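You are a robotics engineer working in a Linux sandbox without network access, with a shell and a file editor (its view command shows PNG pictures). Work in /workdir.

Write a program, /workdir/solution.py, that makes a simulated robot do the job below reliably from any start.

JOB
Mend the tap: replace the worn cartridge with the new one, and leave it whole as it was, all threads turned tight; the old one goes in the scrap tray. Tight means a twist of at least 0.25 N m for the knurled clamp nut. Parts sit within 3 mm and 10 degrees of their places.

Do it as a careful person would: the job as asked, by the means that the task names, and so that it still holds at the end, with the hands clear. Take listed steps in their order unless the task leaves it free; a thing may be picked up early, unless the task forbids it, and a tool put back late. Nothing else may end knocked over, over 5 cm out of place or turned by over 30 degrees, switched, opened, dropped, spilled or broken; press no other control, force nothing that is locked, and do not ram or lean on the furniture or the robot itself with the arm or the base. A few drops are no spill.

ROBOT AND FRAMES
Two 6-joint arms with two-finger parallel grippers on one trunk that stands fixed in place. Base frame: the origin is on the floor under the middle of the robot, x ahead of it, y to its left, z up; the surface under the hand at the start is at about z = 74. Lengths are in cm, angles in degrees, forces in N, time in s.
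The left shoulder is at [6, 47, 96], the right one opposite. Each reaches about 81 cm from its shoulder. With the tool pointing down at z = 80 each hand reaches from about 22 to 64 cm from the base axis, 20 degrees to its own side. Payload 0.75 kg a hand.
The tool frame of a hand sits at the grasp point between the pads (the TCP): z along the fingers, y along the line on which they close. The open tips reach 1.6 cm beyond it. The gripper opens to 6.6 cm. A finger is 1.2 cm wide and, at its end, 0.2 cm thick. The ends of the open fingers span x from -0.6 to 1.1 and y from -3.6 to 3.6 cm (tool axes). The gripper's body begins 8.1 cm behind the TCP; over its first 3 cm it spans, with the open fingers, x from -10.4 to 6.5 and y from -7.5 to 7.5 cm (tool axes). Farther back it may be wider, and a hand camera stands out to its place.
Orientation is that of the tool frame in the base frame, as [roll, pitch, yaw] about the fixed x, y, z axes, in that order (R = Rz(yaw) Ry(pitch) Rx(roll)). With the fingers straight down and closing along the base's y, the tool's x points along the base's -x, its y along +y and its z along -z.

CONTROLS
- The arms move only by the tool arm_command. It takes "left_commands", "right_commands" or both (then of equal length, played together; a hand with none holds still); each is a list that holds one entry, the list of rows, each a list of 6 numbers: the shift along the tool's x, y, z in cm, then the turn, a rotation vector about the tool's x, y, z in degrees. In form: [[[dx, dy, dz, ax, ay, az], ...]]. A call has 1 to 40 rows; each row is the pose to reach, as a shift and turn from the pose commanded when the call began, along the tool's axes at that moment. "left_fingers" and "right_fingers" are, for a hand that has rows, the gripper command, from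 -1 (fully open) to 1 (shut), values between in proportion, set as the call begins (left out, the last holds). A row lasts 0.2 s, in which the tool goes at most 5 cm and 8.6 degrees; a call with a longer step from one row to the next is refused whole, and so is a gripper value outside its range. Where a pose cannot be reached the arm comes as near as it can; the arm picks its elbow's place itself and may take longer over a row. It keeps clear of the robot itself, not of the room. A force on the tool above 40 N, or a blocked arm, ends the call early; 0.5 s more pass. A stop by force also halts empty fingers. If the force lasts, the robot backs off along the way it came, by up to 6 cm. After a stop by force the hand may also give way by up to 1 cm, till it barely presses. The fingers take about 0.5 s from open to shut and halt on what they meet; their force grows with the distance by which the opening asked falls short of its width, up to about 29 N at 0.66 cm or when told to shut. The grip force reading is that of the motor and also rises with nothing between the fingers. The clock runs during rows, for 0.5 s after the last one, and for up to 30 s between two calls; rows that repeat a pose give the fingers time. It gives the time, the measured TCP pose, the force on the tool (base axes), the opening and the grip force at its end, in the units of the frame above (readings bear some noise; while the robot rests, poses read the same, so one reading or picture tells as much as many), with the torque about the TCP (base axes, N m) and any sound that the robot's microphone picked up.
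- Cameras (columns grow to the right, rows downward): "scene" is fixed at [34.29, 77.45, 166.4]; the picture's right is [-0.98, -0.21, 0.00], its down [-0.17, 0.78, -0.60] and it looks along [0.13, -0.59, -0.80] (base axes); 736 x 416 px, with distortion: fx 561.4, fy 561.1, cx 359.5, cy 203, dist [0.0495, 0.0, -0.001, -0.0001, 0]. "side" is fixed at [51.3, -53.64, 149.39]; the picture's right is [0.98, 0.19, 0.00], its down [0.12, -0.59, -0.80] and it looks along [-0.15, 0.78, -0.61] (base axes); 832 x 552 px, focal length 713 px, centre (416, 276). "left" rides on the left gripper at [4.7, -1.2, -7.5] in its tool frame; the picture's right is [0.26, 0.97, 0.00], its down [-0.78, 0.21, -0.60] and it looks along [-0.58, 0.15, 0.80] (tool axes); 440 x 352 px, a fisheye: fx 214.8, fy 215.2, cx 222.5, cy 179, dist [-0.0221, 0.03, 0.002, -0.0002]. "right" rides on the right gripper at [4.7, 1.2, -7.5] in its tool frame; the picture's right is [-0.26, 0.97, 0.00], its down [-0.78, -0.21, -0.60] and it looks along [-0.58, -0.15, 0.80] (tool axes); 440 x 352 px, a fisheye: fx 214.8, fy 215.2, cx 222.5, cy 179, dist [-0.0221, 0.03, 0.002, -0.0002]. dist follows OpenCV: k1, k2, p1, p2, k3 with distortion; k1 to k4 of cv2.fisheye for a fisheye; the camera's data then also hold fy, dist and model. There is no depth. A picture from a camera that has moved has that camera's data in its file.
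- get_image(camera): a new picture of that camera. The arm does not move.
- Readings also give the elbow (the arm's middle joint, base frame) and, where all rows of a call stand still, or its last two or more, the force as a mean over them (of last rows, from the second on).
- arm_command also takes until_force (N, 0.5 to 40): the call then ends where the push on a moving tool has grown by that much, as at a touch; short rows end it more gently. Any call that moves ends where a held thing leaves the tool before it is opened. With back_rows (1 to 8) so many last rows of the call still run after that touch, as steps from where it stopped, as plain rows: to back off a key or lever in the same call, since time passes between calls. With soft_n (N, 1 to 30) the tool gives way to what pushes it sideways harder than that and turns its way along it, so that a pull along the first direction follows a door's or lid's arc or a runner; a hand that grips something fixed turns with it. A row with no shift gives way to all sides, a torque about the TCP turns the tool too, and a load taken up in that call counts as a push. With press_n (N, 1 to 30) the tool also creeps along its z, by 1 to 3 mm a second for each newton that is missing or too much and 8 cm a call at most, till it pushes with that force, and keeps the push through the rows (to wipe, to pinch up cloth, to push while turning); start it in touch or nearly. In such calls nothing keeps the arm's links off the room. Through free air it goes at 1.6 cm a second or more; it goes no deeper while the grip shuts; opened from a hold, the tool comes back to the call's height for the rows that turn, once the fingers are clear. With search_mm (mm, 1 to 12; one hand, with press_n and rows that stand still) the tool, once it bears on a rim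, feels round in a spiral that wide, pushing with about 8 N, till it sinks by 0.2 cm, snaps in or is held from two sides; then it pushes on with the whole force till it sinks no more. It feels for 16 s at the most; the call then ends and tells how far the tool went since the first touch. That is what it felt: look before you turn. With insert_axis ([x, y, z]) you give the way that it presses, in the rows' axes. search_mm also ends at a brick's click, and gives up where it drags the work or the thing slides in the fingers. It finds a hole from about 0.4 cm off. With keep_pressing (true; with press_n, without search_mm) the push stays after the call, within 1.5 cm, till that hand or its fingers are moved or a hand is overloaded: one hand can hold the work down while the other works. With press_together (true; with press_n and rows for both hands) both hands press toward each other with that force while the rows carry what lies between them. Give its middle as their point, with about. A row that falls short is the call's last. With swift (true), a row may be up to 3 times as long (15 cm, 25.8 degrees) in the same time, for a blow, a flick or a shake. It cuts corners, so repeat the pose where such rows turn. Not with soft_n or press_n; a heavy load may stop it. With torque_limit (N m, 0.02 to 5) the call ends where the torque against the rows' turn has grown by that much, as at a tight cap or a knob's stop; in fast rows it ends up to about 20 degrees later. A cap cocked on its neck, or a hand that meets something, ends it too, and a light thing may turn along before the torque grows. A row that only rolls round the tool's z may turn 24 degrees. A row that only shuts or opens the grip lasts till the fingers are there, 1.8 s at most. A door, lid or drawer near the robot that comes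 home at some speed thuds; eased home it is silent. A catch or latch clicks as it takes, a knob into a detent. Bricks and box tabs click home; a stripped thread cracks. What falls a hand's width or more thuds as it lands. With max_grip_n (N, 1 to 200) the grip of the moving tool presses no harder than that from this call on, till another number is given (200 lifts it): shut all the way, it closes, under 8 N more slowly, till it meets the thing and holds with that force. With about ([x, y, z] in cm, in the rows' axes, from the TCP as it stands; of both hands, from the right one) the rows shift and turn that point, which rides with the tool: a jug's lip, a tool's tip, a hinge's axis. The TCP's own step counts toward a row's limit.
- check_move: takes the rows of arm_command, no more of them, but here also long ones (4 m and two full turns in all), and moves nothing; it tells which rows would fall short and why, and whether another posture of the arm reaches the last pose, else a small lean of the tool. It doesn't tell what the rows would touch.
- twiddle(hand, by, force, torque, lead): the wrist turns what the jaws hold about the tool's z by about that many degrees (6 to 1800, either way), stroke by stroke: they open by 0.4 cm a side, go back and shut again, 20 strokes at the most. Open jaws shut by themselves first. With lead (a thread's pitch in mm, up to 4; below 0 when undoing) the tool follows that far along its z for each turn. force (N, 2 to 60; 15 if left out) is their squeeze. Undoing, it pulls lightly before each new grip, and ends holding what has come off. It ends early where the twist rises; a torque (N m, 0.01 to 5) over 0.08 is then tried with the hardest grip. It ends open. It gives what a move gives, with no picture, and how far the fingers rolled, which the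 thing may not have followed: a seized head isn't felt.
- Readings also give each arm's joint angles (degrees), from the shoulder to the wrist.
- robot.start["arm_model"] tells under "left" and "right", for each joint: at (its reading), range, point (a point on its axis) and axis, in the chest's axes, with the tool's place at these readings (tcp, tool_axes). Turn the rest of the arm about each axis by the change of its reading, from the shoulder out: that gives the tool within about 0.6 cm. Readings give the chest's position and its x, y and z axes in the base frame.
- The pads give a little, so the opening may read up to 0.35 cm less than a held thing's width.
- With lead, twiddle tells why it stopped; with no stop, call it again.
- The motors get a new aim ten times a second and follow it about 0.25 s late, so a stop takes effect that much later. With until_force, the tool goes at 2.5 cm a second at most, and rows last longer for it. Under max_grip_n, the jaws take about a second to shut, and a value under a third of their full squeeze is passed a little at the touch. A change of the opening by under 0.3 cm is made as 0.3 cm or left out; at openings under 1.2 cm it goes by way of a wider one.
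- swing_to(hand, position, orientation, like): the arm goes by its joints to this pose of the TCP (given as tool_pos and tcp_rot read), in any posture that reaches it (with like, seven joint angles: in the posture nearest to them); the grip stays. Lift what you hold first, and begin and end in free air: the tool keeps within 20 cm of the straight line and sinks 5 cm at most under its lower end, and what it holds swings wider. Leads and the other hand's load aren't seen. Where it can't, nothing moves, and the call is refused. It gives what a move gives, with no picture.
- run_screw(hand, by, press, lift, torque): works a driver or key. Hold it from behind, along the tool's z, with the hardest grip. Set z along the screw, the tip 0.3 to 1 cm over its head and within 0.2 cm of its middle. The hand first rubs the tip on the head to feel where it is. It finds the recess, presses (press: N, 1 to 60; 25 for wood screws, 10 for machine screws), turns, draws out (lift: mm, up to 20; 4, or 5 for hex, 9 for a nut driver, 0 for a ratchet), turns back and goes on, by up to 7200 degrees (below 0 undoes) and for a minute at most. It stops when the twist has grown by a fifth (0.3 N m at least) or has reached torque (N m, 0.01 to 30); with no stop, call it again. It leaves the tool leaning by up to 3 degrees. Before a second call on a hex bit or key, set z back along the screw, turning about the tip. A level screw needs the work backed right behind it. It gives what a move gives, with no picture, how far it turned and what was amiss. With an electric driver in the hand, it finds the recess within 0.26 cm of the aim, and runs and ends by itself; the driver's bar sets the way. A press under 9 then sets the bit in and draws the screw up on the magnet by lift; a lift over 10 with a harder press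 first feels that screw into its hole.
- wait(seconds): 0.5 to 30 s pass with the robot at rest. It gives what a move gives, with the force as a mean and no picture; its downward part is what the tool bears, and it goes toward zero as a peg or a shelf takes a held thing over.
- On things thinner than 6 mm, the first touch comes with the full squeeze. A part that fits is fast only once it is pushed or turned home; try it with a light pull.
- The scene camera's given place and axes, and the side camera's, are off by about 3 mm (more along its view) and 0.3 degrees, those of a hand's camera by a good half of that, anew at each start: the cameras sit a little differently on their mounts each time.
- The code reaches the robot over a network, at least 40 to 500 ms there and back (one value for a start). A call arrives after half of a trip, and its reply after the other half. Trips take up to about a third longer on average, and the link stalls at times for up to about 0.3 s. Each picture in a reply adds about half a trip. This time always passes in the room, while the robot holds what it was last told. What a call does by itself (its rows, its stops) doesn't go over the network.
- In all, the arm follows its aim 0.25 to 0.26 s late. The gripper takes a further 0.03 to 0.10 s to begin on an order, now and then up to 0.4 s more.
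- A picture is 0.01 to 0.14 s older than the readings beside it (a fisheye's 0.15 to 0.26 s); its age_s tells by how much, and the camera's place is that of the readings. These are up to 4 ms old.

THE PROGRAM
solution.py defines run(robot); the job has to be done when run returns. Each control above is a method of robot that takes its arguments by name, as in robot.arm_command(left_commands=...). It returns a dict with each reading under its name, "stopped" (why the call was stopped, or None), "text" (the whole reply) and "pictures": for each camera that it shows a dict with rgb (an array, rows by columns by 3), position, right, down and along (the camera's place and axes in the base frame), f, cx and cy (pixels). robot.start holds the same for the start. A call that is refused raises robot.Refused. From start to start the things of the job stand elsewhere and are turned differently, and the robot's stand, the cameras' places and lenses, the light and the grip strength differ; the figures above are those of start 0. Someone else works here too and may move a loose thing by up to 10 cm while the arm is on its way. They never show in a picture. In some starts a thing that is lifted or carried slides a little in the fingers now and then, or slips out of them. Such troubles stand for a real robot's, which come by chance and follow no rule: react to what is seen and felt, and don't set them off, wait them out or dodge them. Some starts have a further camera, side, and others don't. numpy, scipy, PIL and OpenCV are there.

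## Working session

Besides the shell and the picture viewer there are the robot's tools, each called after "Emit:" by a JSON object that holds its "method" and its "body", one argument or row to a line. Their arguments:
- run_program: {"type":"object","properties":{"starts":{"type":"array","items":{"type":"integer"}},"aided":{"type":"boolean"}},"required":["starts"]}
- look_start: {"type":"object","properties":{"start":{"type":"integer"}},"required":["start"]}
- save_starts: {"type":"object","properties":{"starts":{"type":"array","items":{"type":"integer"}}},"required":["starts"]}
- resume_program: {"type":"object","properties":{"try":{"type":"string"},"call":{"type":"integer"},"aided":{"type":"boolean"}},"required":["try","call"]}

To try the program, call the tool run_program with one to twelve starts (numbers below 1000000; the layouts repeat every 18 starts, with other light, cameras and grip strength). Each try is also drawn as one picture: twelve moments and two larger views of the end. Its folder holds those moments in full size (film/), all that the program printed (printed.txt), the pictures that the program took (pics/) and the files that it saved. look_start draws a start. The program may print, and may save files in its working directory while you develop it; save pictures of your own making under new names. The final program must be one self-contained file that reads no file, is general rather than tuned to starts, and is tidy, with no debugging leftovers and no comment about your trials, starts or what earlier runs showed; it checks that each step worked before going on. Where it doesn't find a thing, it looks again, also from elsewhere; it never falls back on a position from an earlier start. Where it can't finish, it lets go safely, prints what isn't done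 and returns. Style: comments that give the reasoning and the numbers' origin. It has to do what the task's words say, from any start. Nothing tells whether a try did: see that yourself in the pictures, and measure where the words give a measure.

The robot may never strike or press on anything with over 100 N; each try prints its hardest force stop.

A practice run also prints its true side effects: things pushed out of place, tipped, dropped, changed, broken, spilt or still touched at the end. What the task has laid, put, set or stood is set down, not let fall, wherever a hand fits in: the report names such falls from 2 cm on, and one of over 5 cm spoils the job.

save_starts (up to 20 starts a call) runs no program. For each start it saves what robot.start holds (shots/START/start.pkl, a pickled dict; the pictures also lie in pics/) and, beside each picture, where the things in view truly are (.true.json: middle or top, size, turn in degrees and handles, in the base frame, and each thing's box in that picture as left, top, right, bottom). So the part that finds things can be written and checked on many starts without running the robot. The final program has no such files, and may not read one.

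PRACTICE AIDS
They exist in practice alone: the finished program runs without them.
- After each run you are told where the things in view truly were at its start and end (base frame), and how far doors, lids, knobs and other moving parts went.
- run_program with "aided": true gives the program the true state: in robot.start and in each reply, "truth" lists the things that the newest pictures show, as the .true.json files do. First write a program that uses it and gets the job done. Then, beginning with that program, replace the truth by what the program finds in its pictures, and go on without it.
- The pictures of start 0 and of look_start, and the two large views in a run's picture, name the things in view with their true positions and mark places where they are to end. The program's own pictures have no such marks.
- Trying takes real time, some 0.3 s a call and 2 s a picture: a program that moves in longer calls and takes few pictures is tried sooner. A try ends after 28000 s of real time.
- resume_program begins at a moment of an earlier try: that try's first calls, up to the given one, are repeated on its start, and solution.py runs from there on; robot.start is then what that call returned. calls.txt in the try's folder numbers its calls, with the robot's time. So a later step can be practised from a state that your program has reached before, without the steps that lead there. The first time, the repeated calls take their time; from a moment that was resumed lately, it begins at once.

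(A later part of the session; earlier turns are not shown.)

```bash
cd /workdir && cat src/f_part.py; cat dev/hook.py dev/hook2.py dev/hook10.py dev/mk.sh
```

```text
# ---------------------------------------------------------------------------------------------
# The round parts
# ---------------------------------------------------------------------------------------------

GREY = (-0.19, -0.27)
PADS = np.array([0.25, 0, 0.8])     # the middle of the fingers' pads, in the tool's frame


class Part:
    """A round part of the tap.  Its pose (foot, R) is that of its foot, with z along its axis.

    Upside-down it stands and is handled alike; the pose is then that of the end it stands on.
    """

    name = ""
    drums = rims = ()   # its solid, as (radius, bottom, top), and its edges, as (radius, height)
    under_rims = ()     # the edges that it shows from below, if it can stand upside-down
    hollow = (0, 0)     # the radius and height of the room inside it, which is open below
    matt = False        # whether its sides show too; polished ones mirror the wood
    face = None         # a circle (radius, height) on which it shows its tint (red, yellow)
    tint = None
    seat_z = None       # the height of its foot in the whole tap
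    entry = None        # how far over its seat it can first catch on something
    sunk = None         # how far over its seat it is past that, and stops at worst in its fit
    tight_fit = False
    height_error = 0.3  # of what a picture gives for it on the tap
    grip = None         # the height of the tool point over its foot
    waist = None        # where along its axis the pads take it when it lies, if it can be stood up
    width = None        # the fingers' opening on it
    squeeze = 200       # newtons; 200 is all that the gripper has
    spans = (0,)        # the points along its x axis that need room on the bench
    aim = None          # the bearing that its x axis has in the tap, where that matters

    def __init__(self):
        self.foot, self.R, self.inverted = None, np.eye(3), False
        self.height = self.drums[-1][2]
        self.half = 0.42 * self.height                  # from its foot to the middle of its bulk
        self.lying_z = BENCH_Z + self.drums[0][0]       # the height of its axis when it lies

    def on_tap(self):
        return self.foot[2] > BENCH_Z + 8

    def lies(self):
        return self.R[2, 2] < 0.5

    def middle(self):
        return self.foot + self.half * self.R[:, 2]

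    def other_end(self, foot, R):
        """The pose that has its origin on the other end face, and the same x axis."""
        return foot + self.height * R[:, 2], R @ turn([180, 0, 0])

    def grasp_point(self, foot, R, axis=UP):
        """The tool point that has the pads' middle on its axis.

        A leaning fingertip reaches lower with its corner, so it is held that much higher.
        """
        return foot + (self.grip - 0.8 + 0.4 * np.linalg.norm(np.cross(R[:, 2], axis))) * axis - R @ PADS

    def grasp_across(self, fingers, side):
        """The tool's pose on it as it lies; side 1 has the camera at its foot, -1 at its top."""
        closing = unit(np.cross(side * self.R[:, 2], fingers))
        R = np.c_[np.cross(closing, fingers), closing, fingers]
        return at_height(self.foot + self.waist * self.R[:, 2], self.lying_z + 0.2) - R @ PADS, R

    # -- its looks; from here to `fit`, poses are those of its true foot -----------------------

    def outline(self, view, foot, R, count):
        """Points and tangents (in the part's axes) of the contours that a camera sees."""
        eye, points, tangents, lying = R.T @ (view.p - foot), [], [], abs(R[2, 2]) < 0.5
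        for radius, z in [*self.rims] * int(R[2, 2] > -0.5) + [*self.under_rims] * int(R[2, 2] < 0.5):
            for angle in np.linspace(0, 360, count * (1 + 2 * lying), endpoint=False):
                points.append(at_height(radius * heading(angle), z))
                tangents.append(heading(angle + 90))
        for radius, bottom, top in self.drums:
            if self.matt and apart(eye, (0, 0)) > 2 * radius:
                aside = np.degrees(np.arccos(radius / apart(eye, (0, 0))))
                for z in np.linspace(bottom + 0.3, top - 0.3, count * (1 + 2 * lying) // 8):
                    points += [radius * heading(bearing(eye) + a) + z * UP for a in (-aside, aside)]
                    tangents += [UP, UP]
        points, tangents = np.array(points), np.array(tangents)
        sight = points[:, None] + unit(eye - points)[:, None] * np.arange(0.1, 8, 0.1)[:, None]
        r, z = np.hypot(sight[..., 0], sight[..., 1]), sight[..., 2]
        solid = np.any([(r < radius - 0.02) & (z > bottom) & (z < top)
                        for radius, bottom, top in self.drums], axis=0)
        hidden = (solid & ((r > self.hollow[0] + 0.02) | (z > self.hollow[1]))).any(1)
        if foot[2] > BENCH_Z + 8:       # on the tap, what is under the collar's rim is covered
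            hidden |= foot[2] + points @ R[2] < COLLAR_Z - 0.5
        kept = np.flatnonzero(~hidden)
        if lying:                       # seen edge-on, the rims would outweigh the sides: thin them
            cell = 12 / count * view.focal[0] / np.linalg.norm(foot - view.p)
            kept = kept[np.unique(view.project(foot + points[kept] @ R.T) // cell, axis=0,
                                  return_index=True)[1]]
        return points[kept], tangents[kept]

    def marks(self, view, feet, R):
        """How well (0 to 1) the part's markings show, for each of some places of its foot."""
        return np.ones(len(feet))

    def has_tint(self, view, foot, R):
        radius, z = self.face[0], self.face[1] if R[2, 2] > -0.5 else 0
        face = np.array([[at_height(radius * heading(a), z) for a in range(0, 360, 15)]])
        return apart(np.median(view.sample(view.tint(), foot + face @ R.T)[0], axis=0), self.tint) < 0.35

    def _guesses(self, view, foot, R, slack):
        """The few poses, within the slack, at which the most edges run along the contours.

        They come as (score, foot, R).
        """
        pixel = np.linalg.norm(foot + self.grip * R[:, 2] - view.p) / view.focal[0]
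        step = max(2.5 * pixel, slack[0] / 60)
        shifts = np.stack(np.meshgrid(*[np.arange(-int(s / step), int(s / step) + 1) * step
                                        for s in slack]), -1).reshape(-1, 3)
        points, tangents = self.outline(view, foot, R, 24)
        scores = view.edges_along(foot + shifts[:, None] + points @ R.T, tangents @ R.T)
        scores *= self.marks(view, foot + shifts, R)
        guesses = []
        while len(guesses) < 4 and scores.max() > 0:
            best = shifts[scores.argmax()]
            guesses.append((scores.max(), foot + best, R))
            scores[np.linalg.norm(shifts - best, axis=1) < 0.5] = 0
        return guesses

    def _refine(self, view, foot, R, prior, slack):
        """Fit the contours to the edges; gives the share of them that was seen, and the pose."""
        def pose(x):
            return prior + x[:3], R @ turn([x[3], x[4], 0])

        def off(x):
            at, rotation = pose(x)
            return ((view.project(at + points @ rotation.T) - edges) * normals).sum(1)

        def misfit(x):
            # Neighbouring edges err alike, so each counts little, and far ones hardly at all.
            return np.r_[0.5 * weight * np.arctan(off(x) / 0.7), 2 * x / slack]
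        x = np.r_[foot - prior, 0, 0]
        for reach in (4, 3, 2):
            at, rotation = pose(x)
            points, tangents = self.outline(view, at, rotation, 48)
            edges, normals, steep = find_edges(view, view.rgb.astype(np.float32),
                                               at + points @ rotation.T, tangents @ rotation.T, reach)
            weight = np.clip(steep / 2 - 0.5, 0, 1)     # grain and noise give 1 grey level a pixel
            x = x + least_squares(lambda step: misfit(x + step), np.zeros(5), max_nfev=15).x
        at, rotation = pose(x)
        seen = np.mean(weight * (np.abs(off(x)) < 1)) * self.marks(view, at[None], rotation)[0]
        return seen * self.has_tint(view, at, rotation), at, rotation

    def fit(self, view, foot, R, aside, height, tilt, inverted=None):
        """How well (0 to 1) the picture shows the part near a pose, and the pose that it shows.

        It may be off by so many cm aside and in height, and by so many degrees of tilt.
        """
        inverted = self.inverted if inverted is None else inverted
        swap = self.other_end if inverted else lambda *pose: pose
        slack, start = np.array([aside, aside, height, tilt, tilt]), swap(foot, R)
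        guesses = self._guesses(view, *start, slack[:3])
        seen, *pose = max((self._refine(view, *guess, start[0], slack) for _, *guess in guesses),
                          key=lambda found: found[0], default=(0.0, *start))
        return seen, *swap(*pose)

    def fit_lying(self, view, near, reach):
        """As fit, for the part on its side within `reach` of a place, any way round."""
        def best(count, poses, slack):
            starts = [(at_height(middle - self.half * axis, self.lying_z), swing(UP, axis))
                      for middle, axis in poses]
            guesses = [g for start in starts for g in self._guesses(view, *start, (slack, slack, 0))]
            return sorted(guesses, key=lambda guess: -guess[0])[:count]
        rough = best(6, [(near, heading(a)) for a in range(0, 360, 15)], reach)
        fine = best(3, [(foot + self.half * R[:, 2], turn(a * UP) @ R[:, 2])
                        for _, foot, R in rough for a in range(-12, 13, 3)], 0.7)
        fits = [self._refine(view, foot, R, foot, np.array([1, 1, 0.15, 8, 8])) for _, foot, R in fine]
        return max(fits, key=lambda found: found[0], default=(0.0, self.foot, self.R))

    def identify(self, view, near, reach):
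        """As fit, for the part on the bench any way up; also gives whether it is upside-down."""
        near = at_height(near, BENCH_Z)
        fits = [(*self.fit(view, near, np.eye(3), reach, 0.15, 1.5, inverted), inverted)
                for inverted in ((False, True) if self.under_rims else (False,))]
        if self.waist:
            fits.append((*self.fit_lying(view, near, reach), False))
        return max(fits, key=lambda found: found[0])


class Lever(Part):
    """Its x axis runs along the blade; the blue dot is on its +y side."""

    name = "lever"
    drums, rims = [(2.1, 0, 2.3), (1.9, 2.3, 2.57)], [(2.1, 2.3), (1.9, 2.57)]
    under_rims = [(2.08, 0), (0.6, 0)]
    face, tint = (1.4, 2.57), GREY
    seat_z, entry, sunk, tight_fit = BENCH_Z + 14.9, 1.7, 1.1, True
    width = 4.06
    spans = (0, 3.6, 7)

    @property
    def grip(self):
        """Upside-down its blade is under 1 cm from the bench, and the fingertips stay above it."""
        return 2.9 if self.inverted else 2.1

    def _guesses(self, view, foot, R, slack):
        if R[2, 2] < 0.5:
            return super()._guesses(view, foot, R, slack)
        dots = find_dots(view, foot + self.height * UP, slack[0])
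        if dots is None:
            return []
        heights = foot[2] + self.height + np.arange(-int(slack[2] / 0.4), int(slack[2] / 0.4) + 1) * 0.4
        return [(1, (red + blue) / 2 - self.height * UP, turn(UP * (bearing(blue - red) - 90)))
                for red, blue in (view.hit(dots, z) for z in heights)]

    def _refine(self, view, foot, R, prior, slack):
        """Upside-down it shows no dots; the blade's sides, 1.5 cm apart, then give its direction."""
        seen, foot, R = super()._refine(view, foot, R, prior, slack)
        if R[2, 2] < 0.5 and slack[0] > 1:
            sides = np.array([(x, y, 1.8) for x in np.arange(3.5, 9, 0.25) for y in (-0.75, 0.75)])
            turns = np.array([R @ turn(a * UP) for a in range(0, 360, 2)])
            scores = view.edges_along(foot + sides @ turns.transpose(0, 2, 1), turns[:, None, :, 0])
            seen, R = seen * min(1, scores.max() / 0.4), turns[scores.argmax()]
        return seen, foot, R

    def identify(self, view, near, reach):
        """Its two ends have much the same outline; where the dots show too, it is upright."""
        found = self.fit(view, at_height(near, BENCH_Z), np.eye(3), reach, 0.15, 1.5, False)
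        return (*found, False) if found[0] > 0.5 else super().identify(view, near, reach)


class Shroud(Part):
    name = "shroud"
    drums, rims = [(2.75, 0, 3.3), (2.35, 3.3, 3.7)], [(2.75, 3.3), (2.35, 3.7), (1.2, 3.7)]
    under_rims, hollow = [(2.73, 0), (2.52, 0), (1.2, 2.7)], (2.52, 2.7)
    face, tint = (1.8, 3.7), GREY
    seat_z, entry, sunk, tight_fit = BENCH_Z + 11.1, 2.9, 1.5, True
    grip, waist, width = 2.5, 1.9, 5.39


class Nut(Part):
    name = "clamp nut"
    drums, rims = [(2.45, 0, 2.47)], [(2.45, 2.47), (1.19, 2.47)]
    under_rims, hollow = [(2.47, 0), (2.18, 0), (1.25, 2.2)], (2.18, 2.2)
    face, tint = (1.8, 2.47), (0.07, 0.64)      # its inside is a deeper yellow than its top
    seat_z, entry, sunk = BENCH_Z + 11.5, 2.0, 0.85
    grip, waist, width = 2.2, 1.5, 4.86
    PITCH, THREAD = 0.15, 0.6       # cm a turn, and cm from tight to free


class Ring(Part):
    name = "pressure ring"
    drums, rims = [(1.9, 0, 0.85)], [(1.9, 0), (1.9, 0.85), (1.16, 0.85)]
    face, tint = (1.5, 0.85), GREY
    seat_z, entry, sunk = BENCH_Z + 12.6, 2.5, 0.35
    grip, width, squeeze = 1.85, 3.68, 15

    def grasp_point(self, foot, R, axis=UP):
        """On the tap the fingertips have to stay over the collar, which is wider than the ring."""
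        return super().grasp_point(foot, R, axis) + 0.25 * UP * (foot[2] > BENCH_Z + 8)


class Cartridge(Part):
    """Body, neck and stem; it is held by the neck.  Its x axis points to the lug."""

    drums, matt = [(1.75, 0, 3.25), (1.06, 3.25, 5.3), (0.43, 5.3, 7.15)], True
    rims = [(1.75, 0.1), (1.75, 3.25), (1.06, 5.3), (0.43, 5.35), (0.43, 7.15)]
    face = (0.75, 5.3)
    seat_z, entry, sunk, tight_fit = BENCH_Z + 9.3, 3.2, 2.6, True
    grip, waist, width = 5.55, 4.55, 2.06
    height_error = 0.8              # seated, it shows little more than its thin stem

    def marks(self, view, feet, R):
        """Lying, it shows a white band 0.9 cm from its foot, over a fifth lighter than its body."""
        if R[2, 2] > 0.5:
            return super().marks(view, feet, R)
        arc = [1.75 * turn(a * R[:, 2]) @ UP for a in range(-45, 46, 15)]
        below, band, above = [view.sample(view.tint(), feet[:, None] + z * R[:, 2] + arc)[..., 2]
                              for z in (0.4, 0.9, 1.5)]
        return np.clip((band - np.maximum(below, above)).mean(1) / 0.2, 0, 1)


class WornCartridge(Cartridge):
    name, tint = "worn cartridge", (-0.03, -0.13)

    def marks(self, view, feet, R):
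        """It is as brown as the bench; standing, its dark olive stem tells it from the wood."""
        if R[2, 2] < 0.5:
            return super().marks(view, feet, R)
        stem = feet[:, None] + np.outer(np.linspace(5.8, 7, 7), R[:, 2])
        red, yellow, light = np.median(view.sample(view.tint(), stem), axis=1).T
        return (red - yellow / 2 < -0.06) & (light < -0.15)     # the stem gives -0.22 and -0.9


class NewCartridge(Cartridge):
    name, tint = "new cartridge", (-0.62, -0.82)
    lug_read_at = None              # where it stood when the lug's direction was read


def find_collar(view, near):
    """The middle of the empty seat's brass rim, and the share of its outline that was seen.

    Only its outer edge (radius 2.07), where chrome turns yellow, is free of walls and shadows.
    """
    yellow = view.rgb[..., 0].astype(np.float32) - view.rgb[..., 2]
    outward = np.array([heading(a) for a in range(0, 360, 5)])

    def rim(xy):
        return at_height(xy, COLLAR_Z) + 2.07 * outward

    def off(xy):
        return ((view.project(rim(xy)) - edges) * normals).sum(1)
    middle = near[:2]
    for reach in (10, 5, 3):
        edges, normals, steep = find_edges(view, yellow, rim(middle), np.cross(UP, outward), reach,
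                                           signed=True)
        weight = np.clip(steep / 6 - 0.3, 0, 1)
        middle = least_squares(lambda xy: weight * off(xy), middle, loss="cauchy", f_scale=0.5).x
    return at_height(middle, COLLAR_Z), np.mean(weight * (np.abs(off(middle)) < 1))


def find_mark(view, centre, radius, width):
    """The bearing of the bluest stretch, `width` cm long, of a level circle.

    That is the blue lug against the wood, or the notch in the brass collar.  Also gives how many
    times more it stands out than any other stretch.
    """
    image = view.rgb[..., 2].astype(np.float32) - view.rgb[..., 1]
    angles = np.arange(0.0, 360)
    circle = centre + np.array([[(radius + d) * heading(a) for a in angles] for d in (-0.05, 0, 0.05)])
    profile = view.sample(image, circle).mean(0)
    profile = np.maximum(profile, 0.6 * np.median(profile))     # lit or shaded, yellow is yellow
    span = round(np.degrees(width / radius))
    profile = profile - median_filter(profile, 3 * span, mode="wrap")
    means = uniform_filter1d(profile, span, mode="wrap")
    off = wrap(angles - means.argmax())
    weight = (np.clip(profile / means.max(), 0.3, 0.7) - 0.3) * (np.abs(off) < 0.8 * span)
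    return (wrap(means.argmax() + weight @ off / weight.sum()),
            means.max() / max(means[np.abs(off) > 1.2 * span].max(), 1.0))


# ======================= dev only =======================
import pickle, time
np.set_printoptions(precision=2, suppress=True, linewidth=200)
LOG = []; WALL = []; CALLS = []; T0 = time.time()
TRUTH = {}
class Spy:
    def __init__(s, robot): s.r = robot; s.start = robot.start; s.Refused = robot.Refused; s.n = 0; s.last = robot.start
    def __getattr__(s, name):
        f = getattr(s.r, name)
        def call(**kw):
            t0 = time.time(); d = f(**kw); s.n += 1; WALL.append((name, time.time() - t0)); s.last = d if 'time_s' in d else s.last
            if 'pictures' in d and d['pictures']:
                s.pic = d
                for t in d.get('truth', []): TRUTH[t['name']] = t
            if d.get('stopped'): print('   STOP', s.n, d['stopped'].split('; the commanded')[0][:130])
            for l in d['text'].split('\n'):
                if 'sound' in l or 'microphone' in l: print('   SOUND', s.n, l[:200])
            return d
        return call
_look = Hand.look
def look(self, *a, tag='', **k):
    v = _look(self, *a, **k); d = self.robot.pic
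    LOG.append(dict(tag=tag, n=self.robot.n, side=self.side, pic=d['pictures'][self.side], truth=d.get('truth'), cp=v.p, cR=v.R, p=self.p, R=self.R, width=self.width, score=self.score, mount=self.mount, mount_R=self.mount_R))
    if VERBOSE: print('look', len(LOG) - 1, tag, 'n', self.robot.n, '%.2f' % self.score, self.shift, turn_of(self.twist))
    return v
Hand.look = look
VERBOSE = True
def show(h, tag=''):
    print(tag, 'n', h.robot.n, 'p', h.p, 'lead', h.aim_p - h.read_p, 'F', h.force, 'M', h.moment, 'w', h.width, 'j6 %.0f' % h.wrist, (h.stopped or '')[:60])
def brief(*names):
    for t in TRUTH.values():
        if any(n in t['name'] for n in names): print('     T', t['name'], t.get('centre'), t['yaw'], t.get('tilt'), t.get('foot_top_z'))
def save():
    pickle.dump(LOG, open('log.pkl', 'wb')); pickle.dump((CALLS, WALL), open('calls.pkl', 'wb'))
    print('wall %.0f' % (time.time() - T0), {n: (sum(w[0] == n for w in WALL), round(sum(w[1] for w in WALL if w[0] == n))) for n in set(w[0] for w in WALL)})
_command = Hand._command
def command(self, rows, **k):
    try: _command(self, rows, **k)
    finally: d = self.robot.last; CALLS.append(dict(n=self.robot.n, side=self.side, aim_p=self.aim_p, aim_R=self.aim_R, p=self.read_p, R=self.read_R, F=self.force, M=self.moment, q=d[self.side + '_joint angles'], mean=d.get(self.side + '_mean force'), k=k, stopped=self.stopped, rows=len(rows), text=d['text']))
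Hand._command = command

STEPS = False
_correct = Hand.correct
def correct(self, p, R, **k):
    _correct(self, p, R, **k)
    if STEPS: print('      err', self.p - p, 'z %.2f' % self.p[2], 'lead', self.aim_p - self.read_p, 'F', self.force, 'rot', turn_of(self.R @ R.T))
Hand.correct = correct
def checkpoint(J, name):
    r = J.robot; hands = (J.left, J.right)
    J.robot = None
    for h in hands: h.robot = None
    b = J.bench; keep = b.points, b.total, b.weight; b.points = b.total = b.weight = None
    for v in b.views: v._tint = None
    def enc(o):
        if type(o).__name__ in CLASSES: return ('@', type(o).__name__, id(o), enc(o.__dict__))
        if isinstance(o, dict): return {k: enc(v) for k, v in o.items()}
        if isinstance(o, list): return [enc(v) for v in o]
        return o
    pickle.dump((enc(J), r.n, TRUTH), open(f'cp_{name}.pkl', 'wb')); print('CHECKPOINT', name, r.n)
    b.points, b.total, b.weight = keep; J.robot = r
    for h in hands: h.robot = r
CLASSES = ('Job', 'Hand', 'Bench', 'View', 'Lever', 'Shroud', 'Nut', 'Ring', 'WornCartridge', 'NewCartridge')
def restore(robot, run, name):
    import glob
    e, n, t = pickle.load(open(glob.glob(f'/workdir/runs/{run}*/cp_{name}.pkl')[0], 'rb')); TRUTH.update(t); seen = {}
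    def dec(o):
        if isinstance(o, tuple) and len(o) == 4 and isinstance(o[0], str) and o[0] == '@':
            if o[2] not in seen:
                x = seen[o[2]] = object.__new__(globals()[o[1]]); x.__dict__.update(dec(o[3]))
            return seen[o[2]]
        if isinstance(o, dict): return {k: dec(v) for k, v in o.items()}
        if isinstance(o, list): return [dec(v) for v in o]
        return o
    J = dec(e); robot.n = n; J.robot = J.left.robot = J.right.robot = robot
    J.bench.points = Bench().points; J.bench.rebuild()
    return J

def vslide(h,p,R,tag):
    ok=h.descend(p,R); show(h,tag+(' ok' if ok else ' HELD')); return ok
def extra(h): print('    ',[l[:200] for l in h.robot.last['text'].split('\n') if not l.startswith(('left','right','chest','time','stops so'))])


# tracing of the job's steps
KEY={'pressure ring':'pressure ring','clamp nut':'knurled clamp nut','shroud':'chrome shroud','lever':'tap lever','worn cartridge':'worn cartridge','new cartridge':'new cartridge'}
TAG=['']; VERBOSE=False; JOB=[]
def tstr(name):
    t=TRUTH.get(KEY.get(name,name))
    return '' if t is None else 'T %s y%d t%d z%.1f'%(t['centre'][:2],t['yaw'],t['tilt'],t['foot_top_z'][0])
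def trace(cls,name):
    f=getattr(cls,name)
    def g(self,*a,**k):
        old=TAG[0]; p=[x.name for x in a if isinstance(x,Part)] or [x.part.name for x in a if isinstance(x,Hand) and x.part]
        TAG[0]=name+' '+(p[0].split(' ')[0] if p else ''); r=self.robot
        print('>',name,*p,'n',r.n,'t %.0f'%r.last['time_s'],'wall %.0f'%(time.time()-T0),flush=True)
        try: return f(self,*a,**k)
        finally: TAG[0]=old
    setattr(cls,name,g)
for _n in ('survey','take_off','pick_up','stand_aside','set_down','put_on','check_seat','screw_on','read_notch','read_lug','seek','recover','leave','scrap','stand_up','take_lying','turn_over','retrieve'): trace(Job,_n)
def look2(self,*a,**k):
    v=look(self,*a,tag=TAG[0],**k)
    if self.score<.8: print('      look',len(LOG)-1,self.side,'score %.2f'%self.score,self.shift,turn_of(self.twist))
    return v
Hand.look=look2
_fit=Part.fit
def fit(self,view,foot,R,aside,height,tilt,inverted=None):
    q,f,Q=_fit(self,view,foot,R,aside,height,tilt,inverted)
    print('    fit',len(LOG)-1,self.name[:8]+('-INV' if (self.inverted if inverted is None else inverted) else ''),'q %.2f'%q,f,'d',f-foot,'tilt %.1f yaw %.1f'%(angle_between(Q[:,2],UP),bearing(Q[:,0])),tstr(self.name))
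    if LOG: LOG[-1].setdefault('fits',[]).append((type(self).__name__,foot,R,aside,height,tilt,q,f,Q))
    return q,f,Q
Part.fit=fit
_fl=Part.fit_lying
def fit_lying(self,view,near,reach):
    q,f,Q=_fl(self,view,near,reach)
    print('    lying',len(LOG)-1,self.name[:8],'q %.2f'%q,f+self.height/2*Q[:,2],'head %.0f'%bearing(Q[:,2]),tstr(self.name)); return q,f,Q
Part.fit_lying=fit_lying
_mark=find_mark
def find_mark(*a):
    r=_mark(*a); print('    mark %.1f clarity %.1f'%r); return r
_chg=find_changes
def find_changes(a,b):
    r=_chg(a,b); print('    changes',[tuple(int(x) for x in p[:2]) for p in r[:8]]); return r
_tray=find_tray
def find_tray(*a):
    r=_tray(*a); print('    tray',r,tstr('scrap tray')); return r
_press=Hand.press
def press(self,force,seconds,way=-UP,**k):
    p0=self.p; t0=self.robot.last['time_s']
    try: _press(self,force,seconds,way,**k)
    finally:
        c=CALLS[-1]; print('    press',force,'up' if way[2]>0 else '',k or '','%.0fs'%(self.robot.last['time_s']-t0),'d',c['p']+self.shift-p0,'F',c['F'],'| anchored d',self.read_p-c['p'],'F',self.force,'foot',self.load()[0] if self.part else '','w',self.width)
Hand.press=press
_grip=Job.grip
def grip(self,hand,part,R,lean=0):
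    n=self.robot.n
    try: _grip(self,hand,part,R,lean)
    finally: print('    grip',hand.side,lean,'calls',self.robot.n-n,'w',hand.width,'j6 %.0f'%hand.wrist,'held',hand.grasp[0] if hand.part else None,'F',hand.force)
Job.grip=grip
_roll=Hand.roll
def roll(self,angle,*a,**k):
    w=self.wrist; _roll(self,angle,*a,**k)
    if self.width<6 and TAG[0].startswith(('screw','take_off clamp')): print('    roll %.1f -> %.1f'%(angle,self.wrist-w),'Mz',self.moment[2],'p',self.p,'F',self.force,'w',self.width)
Hand.roll=roll
_run=run
_Job=Job
import builtins,re
TRACE=[]
def print(*a,flush=False): TRACE.append(' '.join(str(x) for x in a))
def finish():
    save(); open('trace.txt','w').write('\n'.join(TRACE)+'\n')
    for l in TRACE:
        if not l.startswith((' ','>','wall')): builtins.print(l[:110])
def run(robot):
    try: _run(Spy(robot))
    finally: finish()


# practice only: let parts fall at random moments while they are carried
PLAN={}; RNG=[None]; PARTS=('lever','shroud','clamp nut','pressure ring','worn cartridge','new cartridge'); ODDS=(3,2,2,1,1,1); COUNT=3
_nudge=Hand.nudge
def nudge(self,shift,rotation=(0,0,0)):
    name=self.part.name if self.grasp else None
    if name in PLAN and np.linalg.norm(shift)>3:
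        PLAN[name]-=1
        if PLAN[name]<0:
            del PLAN[name]; f=RNG[0].uniform(0.05,0.9); shift=np.array(shift); rotation=np.array(rotation)
            _nudge(self,shift*f,rotation*f); foot=self.load()[0]; d=self.aim_R.T@unit(shift)*min(1.5,np.linalg.norm(shift)*(1-f)/4)
            self._command([np.r_[d*i,0,0,0] for i in (1,2,3,4,4,4)],**{self.side+'_fingers':1-2*min(6.6,self.part.width+0.6)/6.6})
            print('DROP',name,'in',TAG[0],'from',foot.round(0))
            self._command([np.zeros(6)]*3,**{self.side+'_fingers':1}); print('   (still held)'); return
    _nudge(self,shift,rotation)
Hand.nudge=nudge
_seek=Job.seek
def seek(self,part):
    try: _seek(self,part)
    finally: print('FOUND',part.name,part.middle().round(1),'lies' if part.lies() else 'inverted' if part.inverted else 'upright',tstr(part.name))
Job.seek=seek
def run(robot):
    rng=RNG[0]=np.random.default_rng(int(robot.start['left_tool_pos'][0]*1000))
    for name in rng.choice(PARTS,COUNT,replace=False,p=np.array(ODDS)/sum(ODDS)): PLAN[name]=int(rng.choice([0,1,2,4,5,6] if name!='new cartridge' else [0,1,2]))
    try: _run(Spy(robot))
    finally: finish()
#!/bin/bash
# mk.sh extra.py ... : solution.py = src/*.py + extras
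cd /workdir/dev; cat ../src/*.py "$@" > ../solution.py; python3 -m py_compile ../solution.py && wc -l ../solution.py
```

```bash
cd /workdir && diff dev/src_v8/e_find.py src/e_find.py; cat dev/t61.py; cat dev/t61.txt | head -60; cat dev/ed.py dev/srcload.py dev/lg.py dev/rs.py
```

```text
75,87d74
< def find_changes(before, after):
<     """Where two pictures of the fixed camera show a small thing more on the bench; the clearest first."""
<     cell = 0.5
<     grid = level_grid([48, 15], BENCH_Z + 1.5, 60, cell)
<     change = np.linalg.norm(after.sample(after.tint() - before.tint(), grid) * [2, 1, 1], axis=2)
<     change = np.minimum(change, 0.5) * colour_map(before, is_wood, grid)
<     # The arms and their shadows change wide areas, a part some 4 cm only.
<     score = blur(change, 1.2 / cell) - 1.5 * blur(change, 5 / cell)
<     peaks = (score == cv2.dilate(score, disc(5 / cell))) & (score > 0.02)
<     peaks &= np.abs(grid[..., 0] - 46) < 29
<     return grid[peaks][np.argsort(-score[peaks])]
< 
< 
from off import *
from multiprocessing import Pool
import os
NAME={'lever':'tap lever','shroud':'chrome shroud','clamp':'knurled clamp nut','pressure':'pressure ring','worn':'worn cartridge','new':'new cartridge'}
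def one(run):
    L=pickle.load(open(run+'/log.pkl','rb')); idx=[i for i,l in enumerate(L) if l['tag'].split(' ')[0] in('seek','drop')]
    if not idx: return []
    cache='/tmp/off_'+run.split('/')[-1]+'.pkl'
    if os.path.exists(cache):
        views,hidden,tap=pickle.load(open(cache,'rb')); b=Bench(); b.hidden=hidden
        for p,a,R in views: b.add(View(p).placed(a,R))
    else:
        o=Off(run.split('/')[-1]); b=o.b; tap=o.tap
        sc=sorted(glob.glob(run+'/pics/*_scene.png'))[:2][::-1]+[o.files[n] for n in sorted(o.files)[1:7]]
        pickle.dump(([(pic(f),v.p,v.R) for f,v in zip(sc,b.views)],b.hidden,tap),open(cache,'wb'))
    out=[]; T={}
    for i,l in enumerate(L):
        for t in l['truth'] or []: T[t['name']]=t
        if i not in idx: continue
        name=NAME[l['tag'].split(' ')[1]]; t=[t for t in l['truth'] or [] if t['name']==name]
        if l['p'][2]<92: continue
        v=b.match(view(l),0.3,1)[0]; known=[]
        for n,u in T.items():
            if n!=name and n in NAME.values():
                c=np.array(u['centre'],float); known.append((c,4.5 if 'cartr' in n else 3.5))
                if n=='tap lever': known+=[(c+3.5*s*heading(u['yaw']+90),3.5) for s in(-1,1)]
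        P=b.strangers(v,known); sc,pts=b.dbg; S=[sc[np.unravel_index(np.linalg.norm(pts-p,axis=2).argmin(),sc.shape)] for p in P]
        c=np.array(t[0]['centre'],float) if t and t[0]['centre'][2]<80 else None
        d=[apart(p,c) if c is not None else 99 for p in P]; k=[j for j,x in enumerate(d) if x<5]
        out.append('%s %d %s %s | %s | false %s'%(run[-11:],i,name[-8:],'t%d off %.0f'%(t[0]['tilt'],apart(c,l['p'])) if c is not None else '-', 'rank %d sc %.2f d %.1f'%(k[0],S[k[0]],d[k[0]]) if k else 'MISS' if c is not None else '',[(int(p[0]),int(p[1]),round(float(s),2)) for p,s,x in zip(P,S,d) if x>=5][:3]))
    for f in sorted(glob.glob(run+'/pics/*_scene.png'))[2:4]:
        v=View(pic(f)).placed(b.views[0].p,b.views[0].R); P=b.strangers(v,[]); sc,pts=b.dbg
        out.append('%s SCENE %s %s'%(run[-11:],f[-13:-10],[(int(p[0]),int(p[1]),round(float(sc[np.unravel_index(np.linalg.norm(pts-p,axis=2).argmin(),sc.shape)]),2)) for p in P[:9]]))
    return out
if __name__=='__main__':
    for o in Pool(4).map(one,sorted(glob.glob('/workdir/runs/044*')+glob.glob('/workdir/runs/041*')),1):
        for l in o: print(l)
/041_start0 7 ap lever t0 off 9 | rank 2 sc 0.44 d 3.6 | false [(42, 4, 0.51), (75, 35, 0.47), (57, 29, 0.4)]
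/041_start0 10 ap lever t90 off 11 | rank 2 sc 0.46 d 3.8 | false [(42, 3, 0.53), (75, 36, 0.5), (87, 26, 0.38)]
/041_start0 12 e shroud t0 off 4 | rank 4 sc 0.38 d 1.6 | false [(56, 28, 0.61), (88, 25, 0.57), (75, 36, 0.5)]
/041_start0 15 e shroud t0 off 9 | rank 5 sc 0.38 d 0.4 | false [(88, 26, 0.59), (42, 40, 0.55), (57, 28, 0.49)]
/041_start0 18 e shroud t0 off 27 | rank 3 sc 0.49 d 4.2 | false [(39, 2, 0.58), (88, 26, 0.57), (42, 40, 0.55)]
/041_start0 21 lamp nut t0 off 8 | rank 3 sc 0.46 d 2.4 | false [(56, 28, 0.62), (87, 26, 0.56), (75, 35, 0.47)]
/041_start0 24 lamp nut t0 off 6 | rank 3 sc 0.43 d 0.4 | false [(87, 26, 0.61), (75, 36, 0.49), (57, 28, 0.49)]
/041_start0 28 lamp nut t180 off 13 | MISS | false [(88, 26, 0.57), (57, 28, 0.55), (40, 3, 0.54)]
/041_start0 29 lamp nut t180 off 7 | rank 6 sc 0.38 d 2.0 | false [(58, 16, 0.54), (91, 51, 0.43), (42, 38, 0.43)]
/041_start0 30 lamp nut t180 off 2 | rank 5 sc 0.36 d 2.2 | false [(75, 36, 0.52), (58, 19, 0.46), (42, 39, 0.45)]
/041_start0 31 lamp nut t180 off 2 | rank 5 sc 0.38 d 2.2 | false [(75, 36, 0.51), (42, 38, 0.47), (45, 15, 0.42)]
/041_start0 37 ure ring t0 off 5 | rank 2 sc 0.55 d 0.7 | false [(88, 26, 0.57), (56, 28, 0.56), (75, 36, 0.49)]
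/041_start0 40 ure ring t0 off 4 | rank 2 sc 0.53 d 0.4 | false [(87, 26, 0.61), (56, 28, 0.56), (75, 36, 0.49)]
/041_start1 7 ap lever t180 off 10 | rank 1 sc 0.48 d 2.1 | false [(78, 29, 0.56), (63, 23, 0.35), (34, 28, 0.25)]
/041_start1 8 ap lever t180 off 2 | rank 3 sc 0.39 d 3.9 | false [(50, 12, 0.56), (72, 14, 0.5), (78, 30, 0.49)]
/041_start1 9 ap lever t180 off 3 | rank 2 sc 0.41 d 3.8 | false [(51, 11, 0.56), (78, 30, 0.48), (49, 20, 0.27)]
/041_start1 10 ap lever t180 off 7 | rank 0 sc 0.45 d 2.3 | false [(67, 13, 0.45), (61, 22, 0.35), (91, 75, 0.32)]
/041_start1 15 e shroud t90 off 21 | MISS | false [(78, 29, 0.53), (65, 30, 0.43), (32, 29, 0.32)]
/041_start1 16 e shroud t90 off 9 | rank 3 sc 0.44 d 3.4 | false [(50, 13, 0.51), (78, 30, 0.47), (86, 49, 0.46)]
/041_start1 17 e shroud t90 off 4 | rank 2 sc 0.45 d 1.2 | false [(78, 29, 0.53), (91, 1, 0.5), (86, 48, 0.42)]
/041_start1 18 e shroud t90 off 0 | rank 2 sc 0.49 d 1.0 | false [(79, 29, 0.54), (63, 16, 0.53), (91, 48, 0.25)]
/041_start1 21 lamp nut - |  | false [(78, 29, 0.56), (39, 39, 0.55), (32, 29, 0.29)]
/041_start1 23 ure ring - |  | false [(78, 29, 0.54), (44, 39, 0.46), (38, 39, 0.45)]
/041_start1 SCENE 155 [(85, -13, 0.48), (78, 29, 0.47), (83, 49, 0.44), (75, 47, 0.43), (91, -16, 0.42), (91, 51, 0.4), (54, 37, 0.32), (64, 27, 0.31), (70, 29, 0.31)]
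/041_start1 SCENE 179 [(85, -13, 0.49), (78, 29, 0.47), (83, 49, 0.44), (75, 46, 0.42), (91, -16, 0.42), (91, 51, 0.4), (70, 29, 0.32), (64, 27, 0.3), (58, 12, 0.29)]
041_start10 7 ap lever t180 off 6 | rank 4 sc 0.44 d 2.8 | false [(91, 5, 0.61), (66, 8, 0.56), (57, 17, 0.52)]
041_start10 8 ap lever t180 off 5 | rank 0 sc 0.45 d 3.3 | false [(26, 24, 0.39), (46, 7, 0.23), (19, 57, 0.19)]
041_start10 9 ap lever t180 off 3 | rank 1 sc 0.44 d 4.0 | false [(66, 7, 0.65), (25, 25, 0.41), (71, 30, 0.36)]
041_start10 10 ap lever t180 off 5 | rank 0 sc 0.45 d 3.8 | false [(72, 22, 0.37), (29, 24, 0.24), (19, 58, 0.22)]
041_start10 16 e shroud t0 off 5 | rank 5 sc 0.44 d 0.3 | false [(91, 68, 0.59), (91, 5, 0.58), (66, 9, 0.54)]
041_start10 19 e shroud - |  | false [(91, 5, 0.59), (66, 8, 0.54), (91, 69, 0.53)]
041_start10 22 lamp nut - |  | false [(91, 69, 0.58), (91, 5, 0.58), (66, 9, 0.53)]
041_start10 24 ure ring - |  | false [(91, 5, 0.59), (91, 68, 0.53), (66, 8, 0.53)]
041_start10 SCENE 128 [(45, 26, 0.55), (30, -21, 0.49), (79, -17, 0.47), (44, 11, 0.46), (86, -20, 0.46), (58, -1, 0.44), (71, 19, 0.41), (60, -11, 0.39), (23, 25, 0.38)]
041_start10 SCENE 180 [(45, 26, 0.55), (58, -1, 0.5), (30, -21, 0.49), (79, -17, 0.47), (44, 11, 0.47), (86, -21, 0.46), (71, 19, 0.42), (23, 25, 0.39), (57, 23, 0.38)]
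041_start11 7 ap lever t0 off 10 | rank 3 sc 0.42 d 3.1 | false [(55, -5, 0.67), (45, 15, 0.45), (84, 23, 0.42)]
041_start11 10 ap lever t0 off 7 | rank 3 sc 0.41 d 3.3 | false [(56, -5, 0.59), (45, 14, 0.52), (84, 23, 0.42)]
041_start11 13 ap lever t0 off 7 | rank 3 sc 0.41 d 3.2 | false [(56, -6, 0.56), (45, 15, 0.51), (84, 23, 0.42)]
/041_start2 7 ap lever t90 off 19 | rank 0 sc 0.45 d 4.1 | false [(46, 15, 0.42), (68, 30, 0.31), (89, 67, 0.21)]
/041_start2 9 e shroud - |  | false [(40, 28, 0.5), (59, 52, 0.43), (45, 15, 0.38)]
/041_start2 12 lamp nut - |  | false [(46, 16, 0.54), (40, 28, 0.53), (39, 43, 0.52)]
/041_start2 14 ure ring - |  | false [(40, 28, 0.53), (46, 16, 0.51), (59, 52, 0.43)]
/041_start2 SCENE 076 [(58, 58, 0.47), (87, 75, 0.44), (69, 22, 0.43), (52, 5, 0.39), (56, 37, 0.37), (44, 37, 0.36), (53, 18, 0.36), (45, 19, 0.35), (56, 50, 0.3)]
/041_start2 SCENE 130 [(58, 58, 0.47), (87, 75, 0.44), (69, 22, 0.43), (52, 5, 0.39), (56, 37, 0.36), (53, 18, 0.36), (45, 19, 0.35), (56, 50, 0.3), (37, 49, 0.28)]
/041_start3 7 ap lever t0 off 9 | rank 2 sc 0.41 d 3.6 | false [(91, 17, 0.54), (72, 32, 0.51), (91, 2, 0.39)]
/041_start3 10 ap lever t180 off 7 | rank 3 sc 0.34 d 4.1 | false [(91, 16, 0.56), (91, 8, 0.56), (72, 32, 0.54)]
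/041_start3 11 ap lever t180 off 11 | rank 1 sc 0.48 d 4.6 | false [(59, 21, 0.48), (64, 16, 0.2), (22, 30, 0.19)]
/041_start3 12 ap lever t180 off 11 | MISS | false [(59, 21, 0.54), (38, 43, 0.45), (72, 32, 0.42)]
/041_start3 13 ap lever t180 off 4 | MISS | false [(72, 32, 0.53), (82, 75, 0.47), (37, 43, 0.43)]
/041_start3 19 e shroud t0 off 4 | rank 6 sc 0.35 d 2.3 | false [(66, 14, 0.54), (91, 17, 0.54), (72, 32, 0.51)]
/041_start3 22 e shroud t180 off 19 | rank 2 sc 0.52 d 3.2 | false [(91, 16, 0.54), (72, 32, 0.53), (57, 23, 0.48)]
/041_start3 23 e shroud t180 off 7 | rank 0 sc 0.43 d 0.7 | false [(16, 60, 0.3), (65, 37, 0.13), (37, 46, 0.13)]
/041_start3 24 e shroud t180 off 0 | rank 1 sc 0.34 d 3.9 | false [(83, 71, 0.43), (83, 52, 0.28), (25, 29, 0.24)]
/041_start3 25 e shroud t180 off 1 | rank 0 sc 0.34 d 3.4 | false [(64, 36, 0.16), (45, 34, 0.11)]
/041_start3 32 lamp nut t0 off 4 | rank 4 sc 0.49 d 1.0 | false [(66, 15, 0.56), (91, 17, 0.54), (57, 23, 0.51)]
/041_start3 35 lamp nut t134 off 9 | rank 3 sc 0.48 d 2.6 | false [(91, 16, 0.54), (72, 32, 0.51), (57, 23, 0.49)]
/041_start3 36 lamp nut t134 off 3 | rank 0 sc 0.45 d 3.2 | false [(46, 16, 0.38), (16, 61, 0.35), (87, 54, 0.35)]
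/041_start3 37 lamp nut t134 off 8 | rank 4 sc 0.42 d 1.7 | false [(47, 7, 0.57), (72, 31, 0.55), (91, 16, 0.54)]
/041_start3 38 lamp nut t134 off 2 | rank 2 sc 0.45 d 2.0 | false [(72, 32, 0.55), (91, 16, 0.54), (67, 9, 0.38)]
/041_start3 44 ure ring t180 off 6 | rank 1 sc 0.57 d 0.9 | false [(66, 14, 0.58), (91, 17, 0.54), (72, 32, 0.54)]
def edit(p,*pairs):
    p='/workdir/src/'+p; s=open(p).read()
    for a,b in pairs:
        assert s.count(a)==1,(p,s.count(a),a)
        s=s.replace(a,b)
    open(p,'w').write(s)
import glob as _g
exec(''.join(open(f).read() for f in sorted(_g.glob('/workdir/src/*.py'))))
np.set_printoptions(precision=2, suppress=True, linewidth=200)
"""lg.py RUN i j k ...: sheet of the logged hand pictures, with the fits drawn"""
import sys,pickle,glob,numpy as np,cv2
exec(open('/workdir/dev/srcload.py').read())
run=sys.argv[1]; L=pickle.load(open(glob.glob(f'/workdir/runs/{run}*/log.pkl')[0],'rb'))
out='v/a.png'; ims=[]
for i in map(int,sys.argv[2:]):
    e=L[i]; v=View(e['pic']).placed(e['cp'],e['cR']); im=cv2.resize(v.rgb,None,fx=1.45,fy=1.45,interpolation=cv2.INTER_CUBIC).copy()
    cv2.putText(im,'%d %s'%(i,e['tag']),(5,15),0,0.5,(255,255,0),1); ims.append(im)
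n=min(3,len(ims))
while len(ims)%n: ims.append(ims[0]*0)
cv2.imwrite('/workdir/'+out,np.vstack([np.hstack(ims[k:k+n]) for k in range(0,len(ims),n)])[...,::-1])
import sys,glob,re,os
for run in sorted(sum((glob.glob('/workdir/runs/'+a+'*') for a in sys.argv[1:]),[])):
    print('=====',run.split('/')[-1]); out=[]; step=''
    for l in open(run+('/trace.txt' if os.path.exists(run+'/trace.txt') else '/printed.txt')):
        l=l.rstrip()
        if l.startswith('>'):
            step=l; continue
        m=re.search(r' q (\d\.\d+)',l); s=l.strip()
        if m and float(m.group(1))>=0.5: continue
        if s.startswith(('look','wall','The tap is')) or 'torque grew' in s or 'sank and' in s or (s.startswith('grip') and 'None' not in s): continue
        if s.startswith('roll') and abs(float(s.split()[1]))>300: continue
        if s.startswith('press') and 'search' not in s: continue
        if s.startswith('grip') and 'None' not in s and s.split()[1:3]==['left','0']: continue
        if s.startswith('tray') and 'None' not in s: continue
        if s.startswith('mark') and float(s.split()[-1])>8: continue
        if s.startswith('roll') and abs(float(s.split()[3]))>300: continue
        if s.startswith('roll') and abs(float(s.split()[1]))<5:
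            out.append(s.split()[3]+':'+s.split()[5]); continue
        if out: print('    tighten',len(out),out[-1]); out=[]
        if step and not s.startswith('zzz'): print(step[:40]); step=''
        print(re.sub(r'\| anchored.*foot','foot',l)[:150])
```

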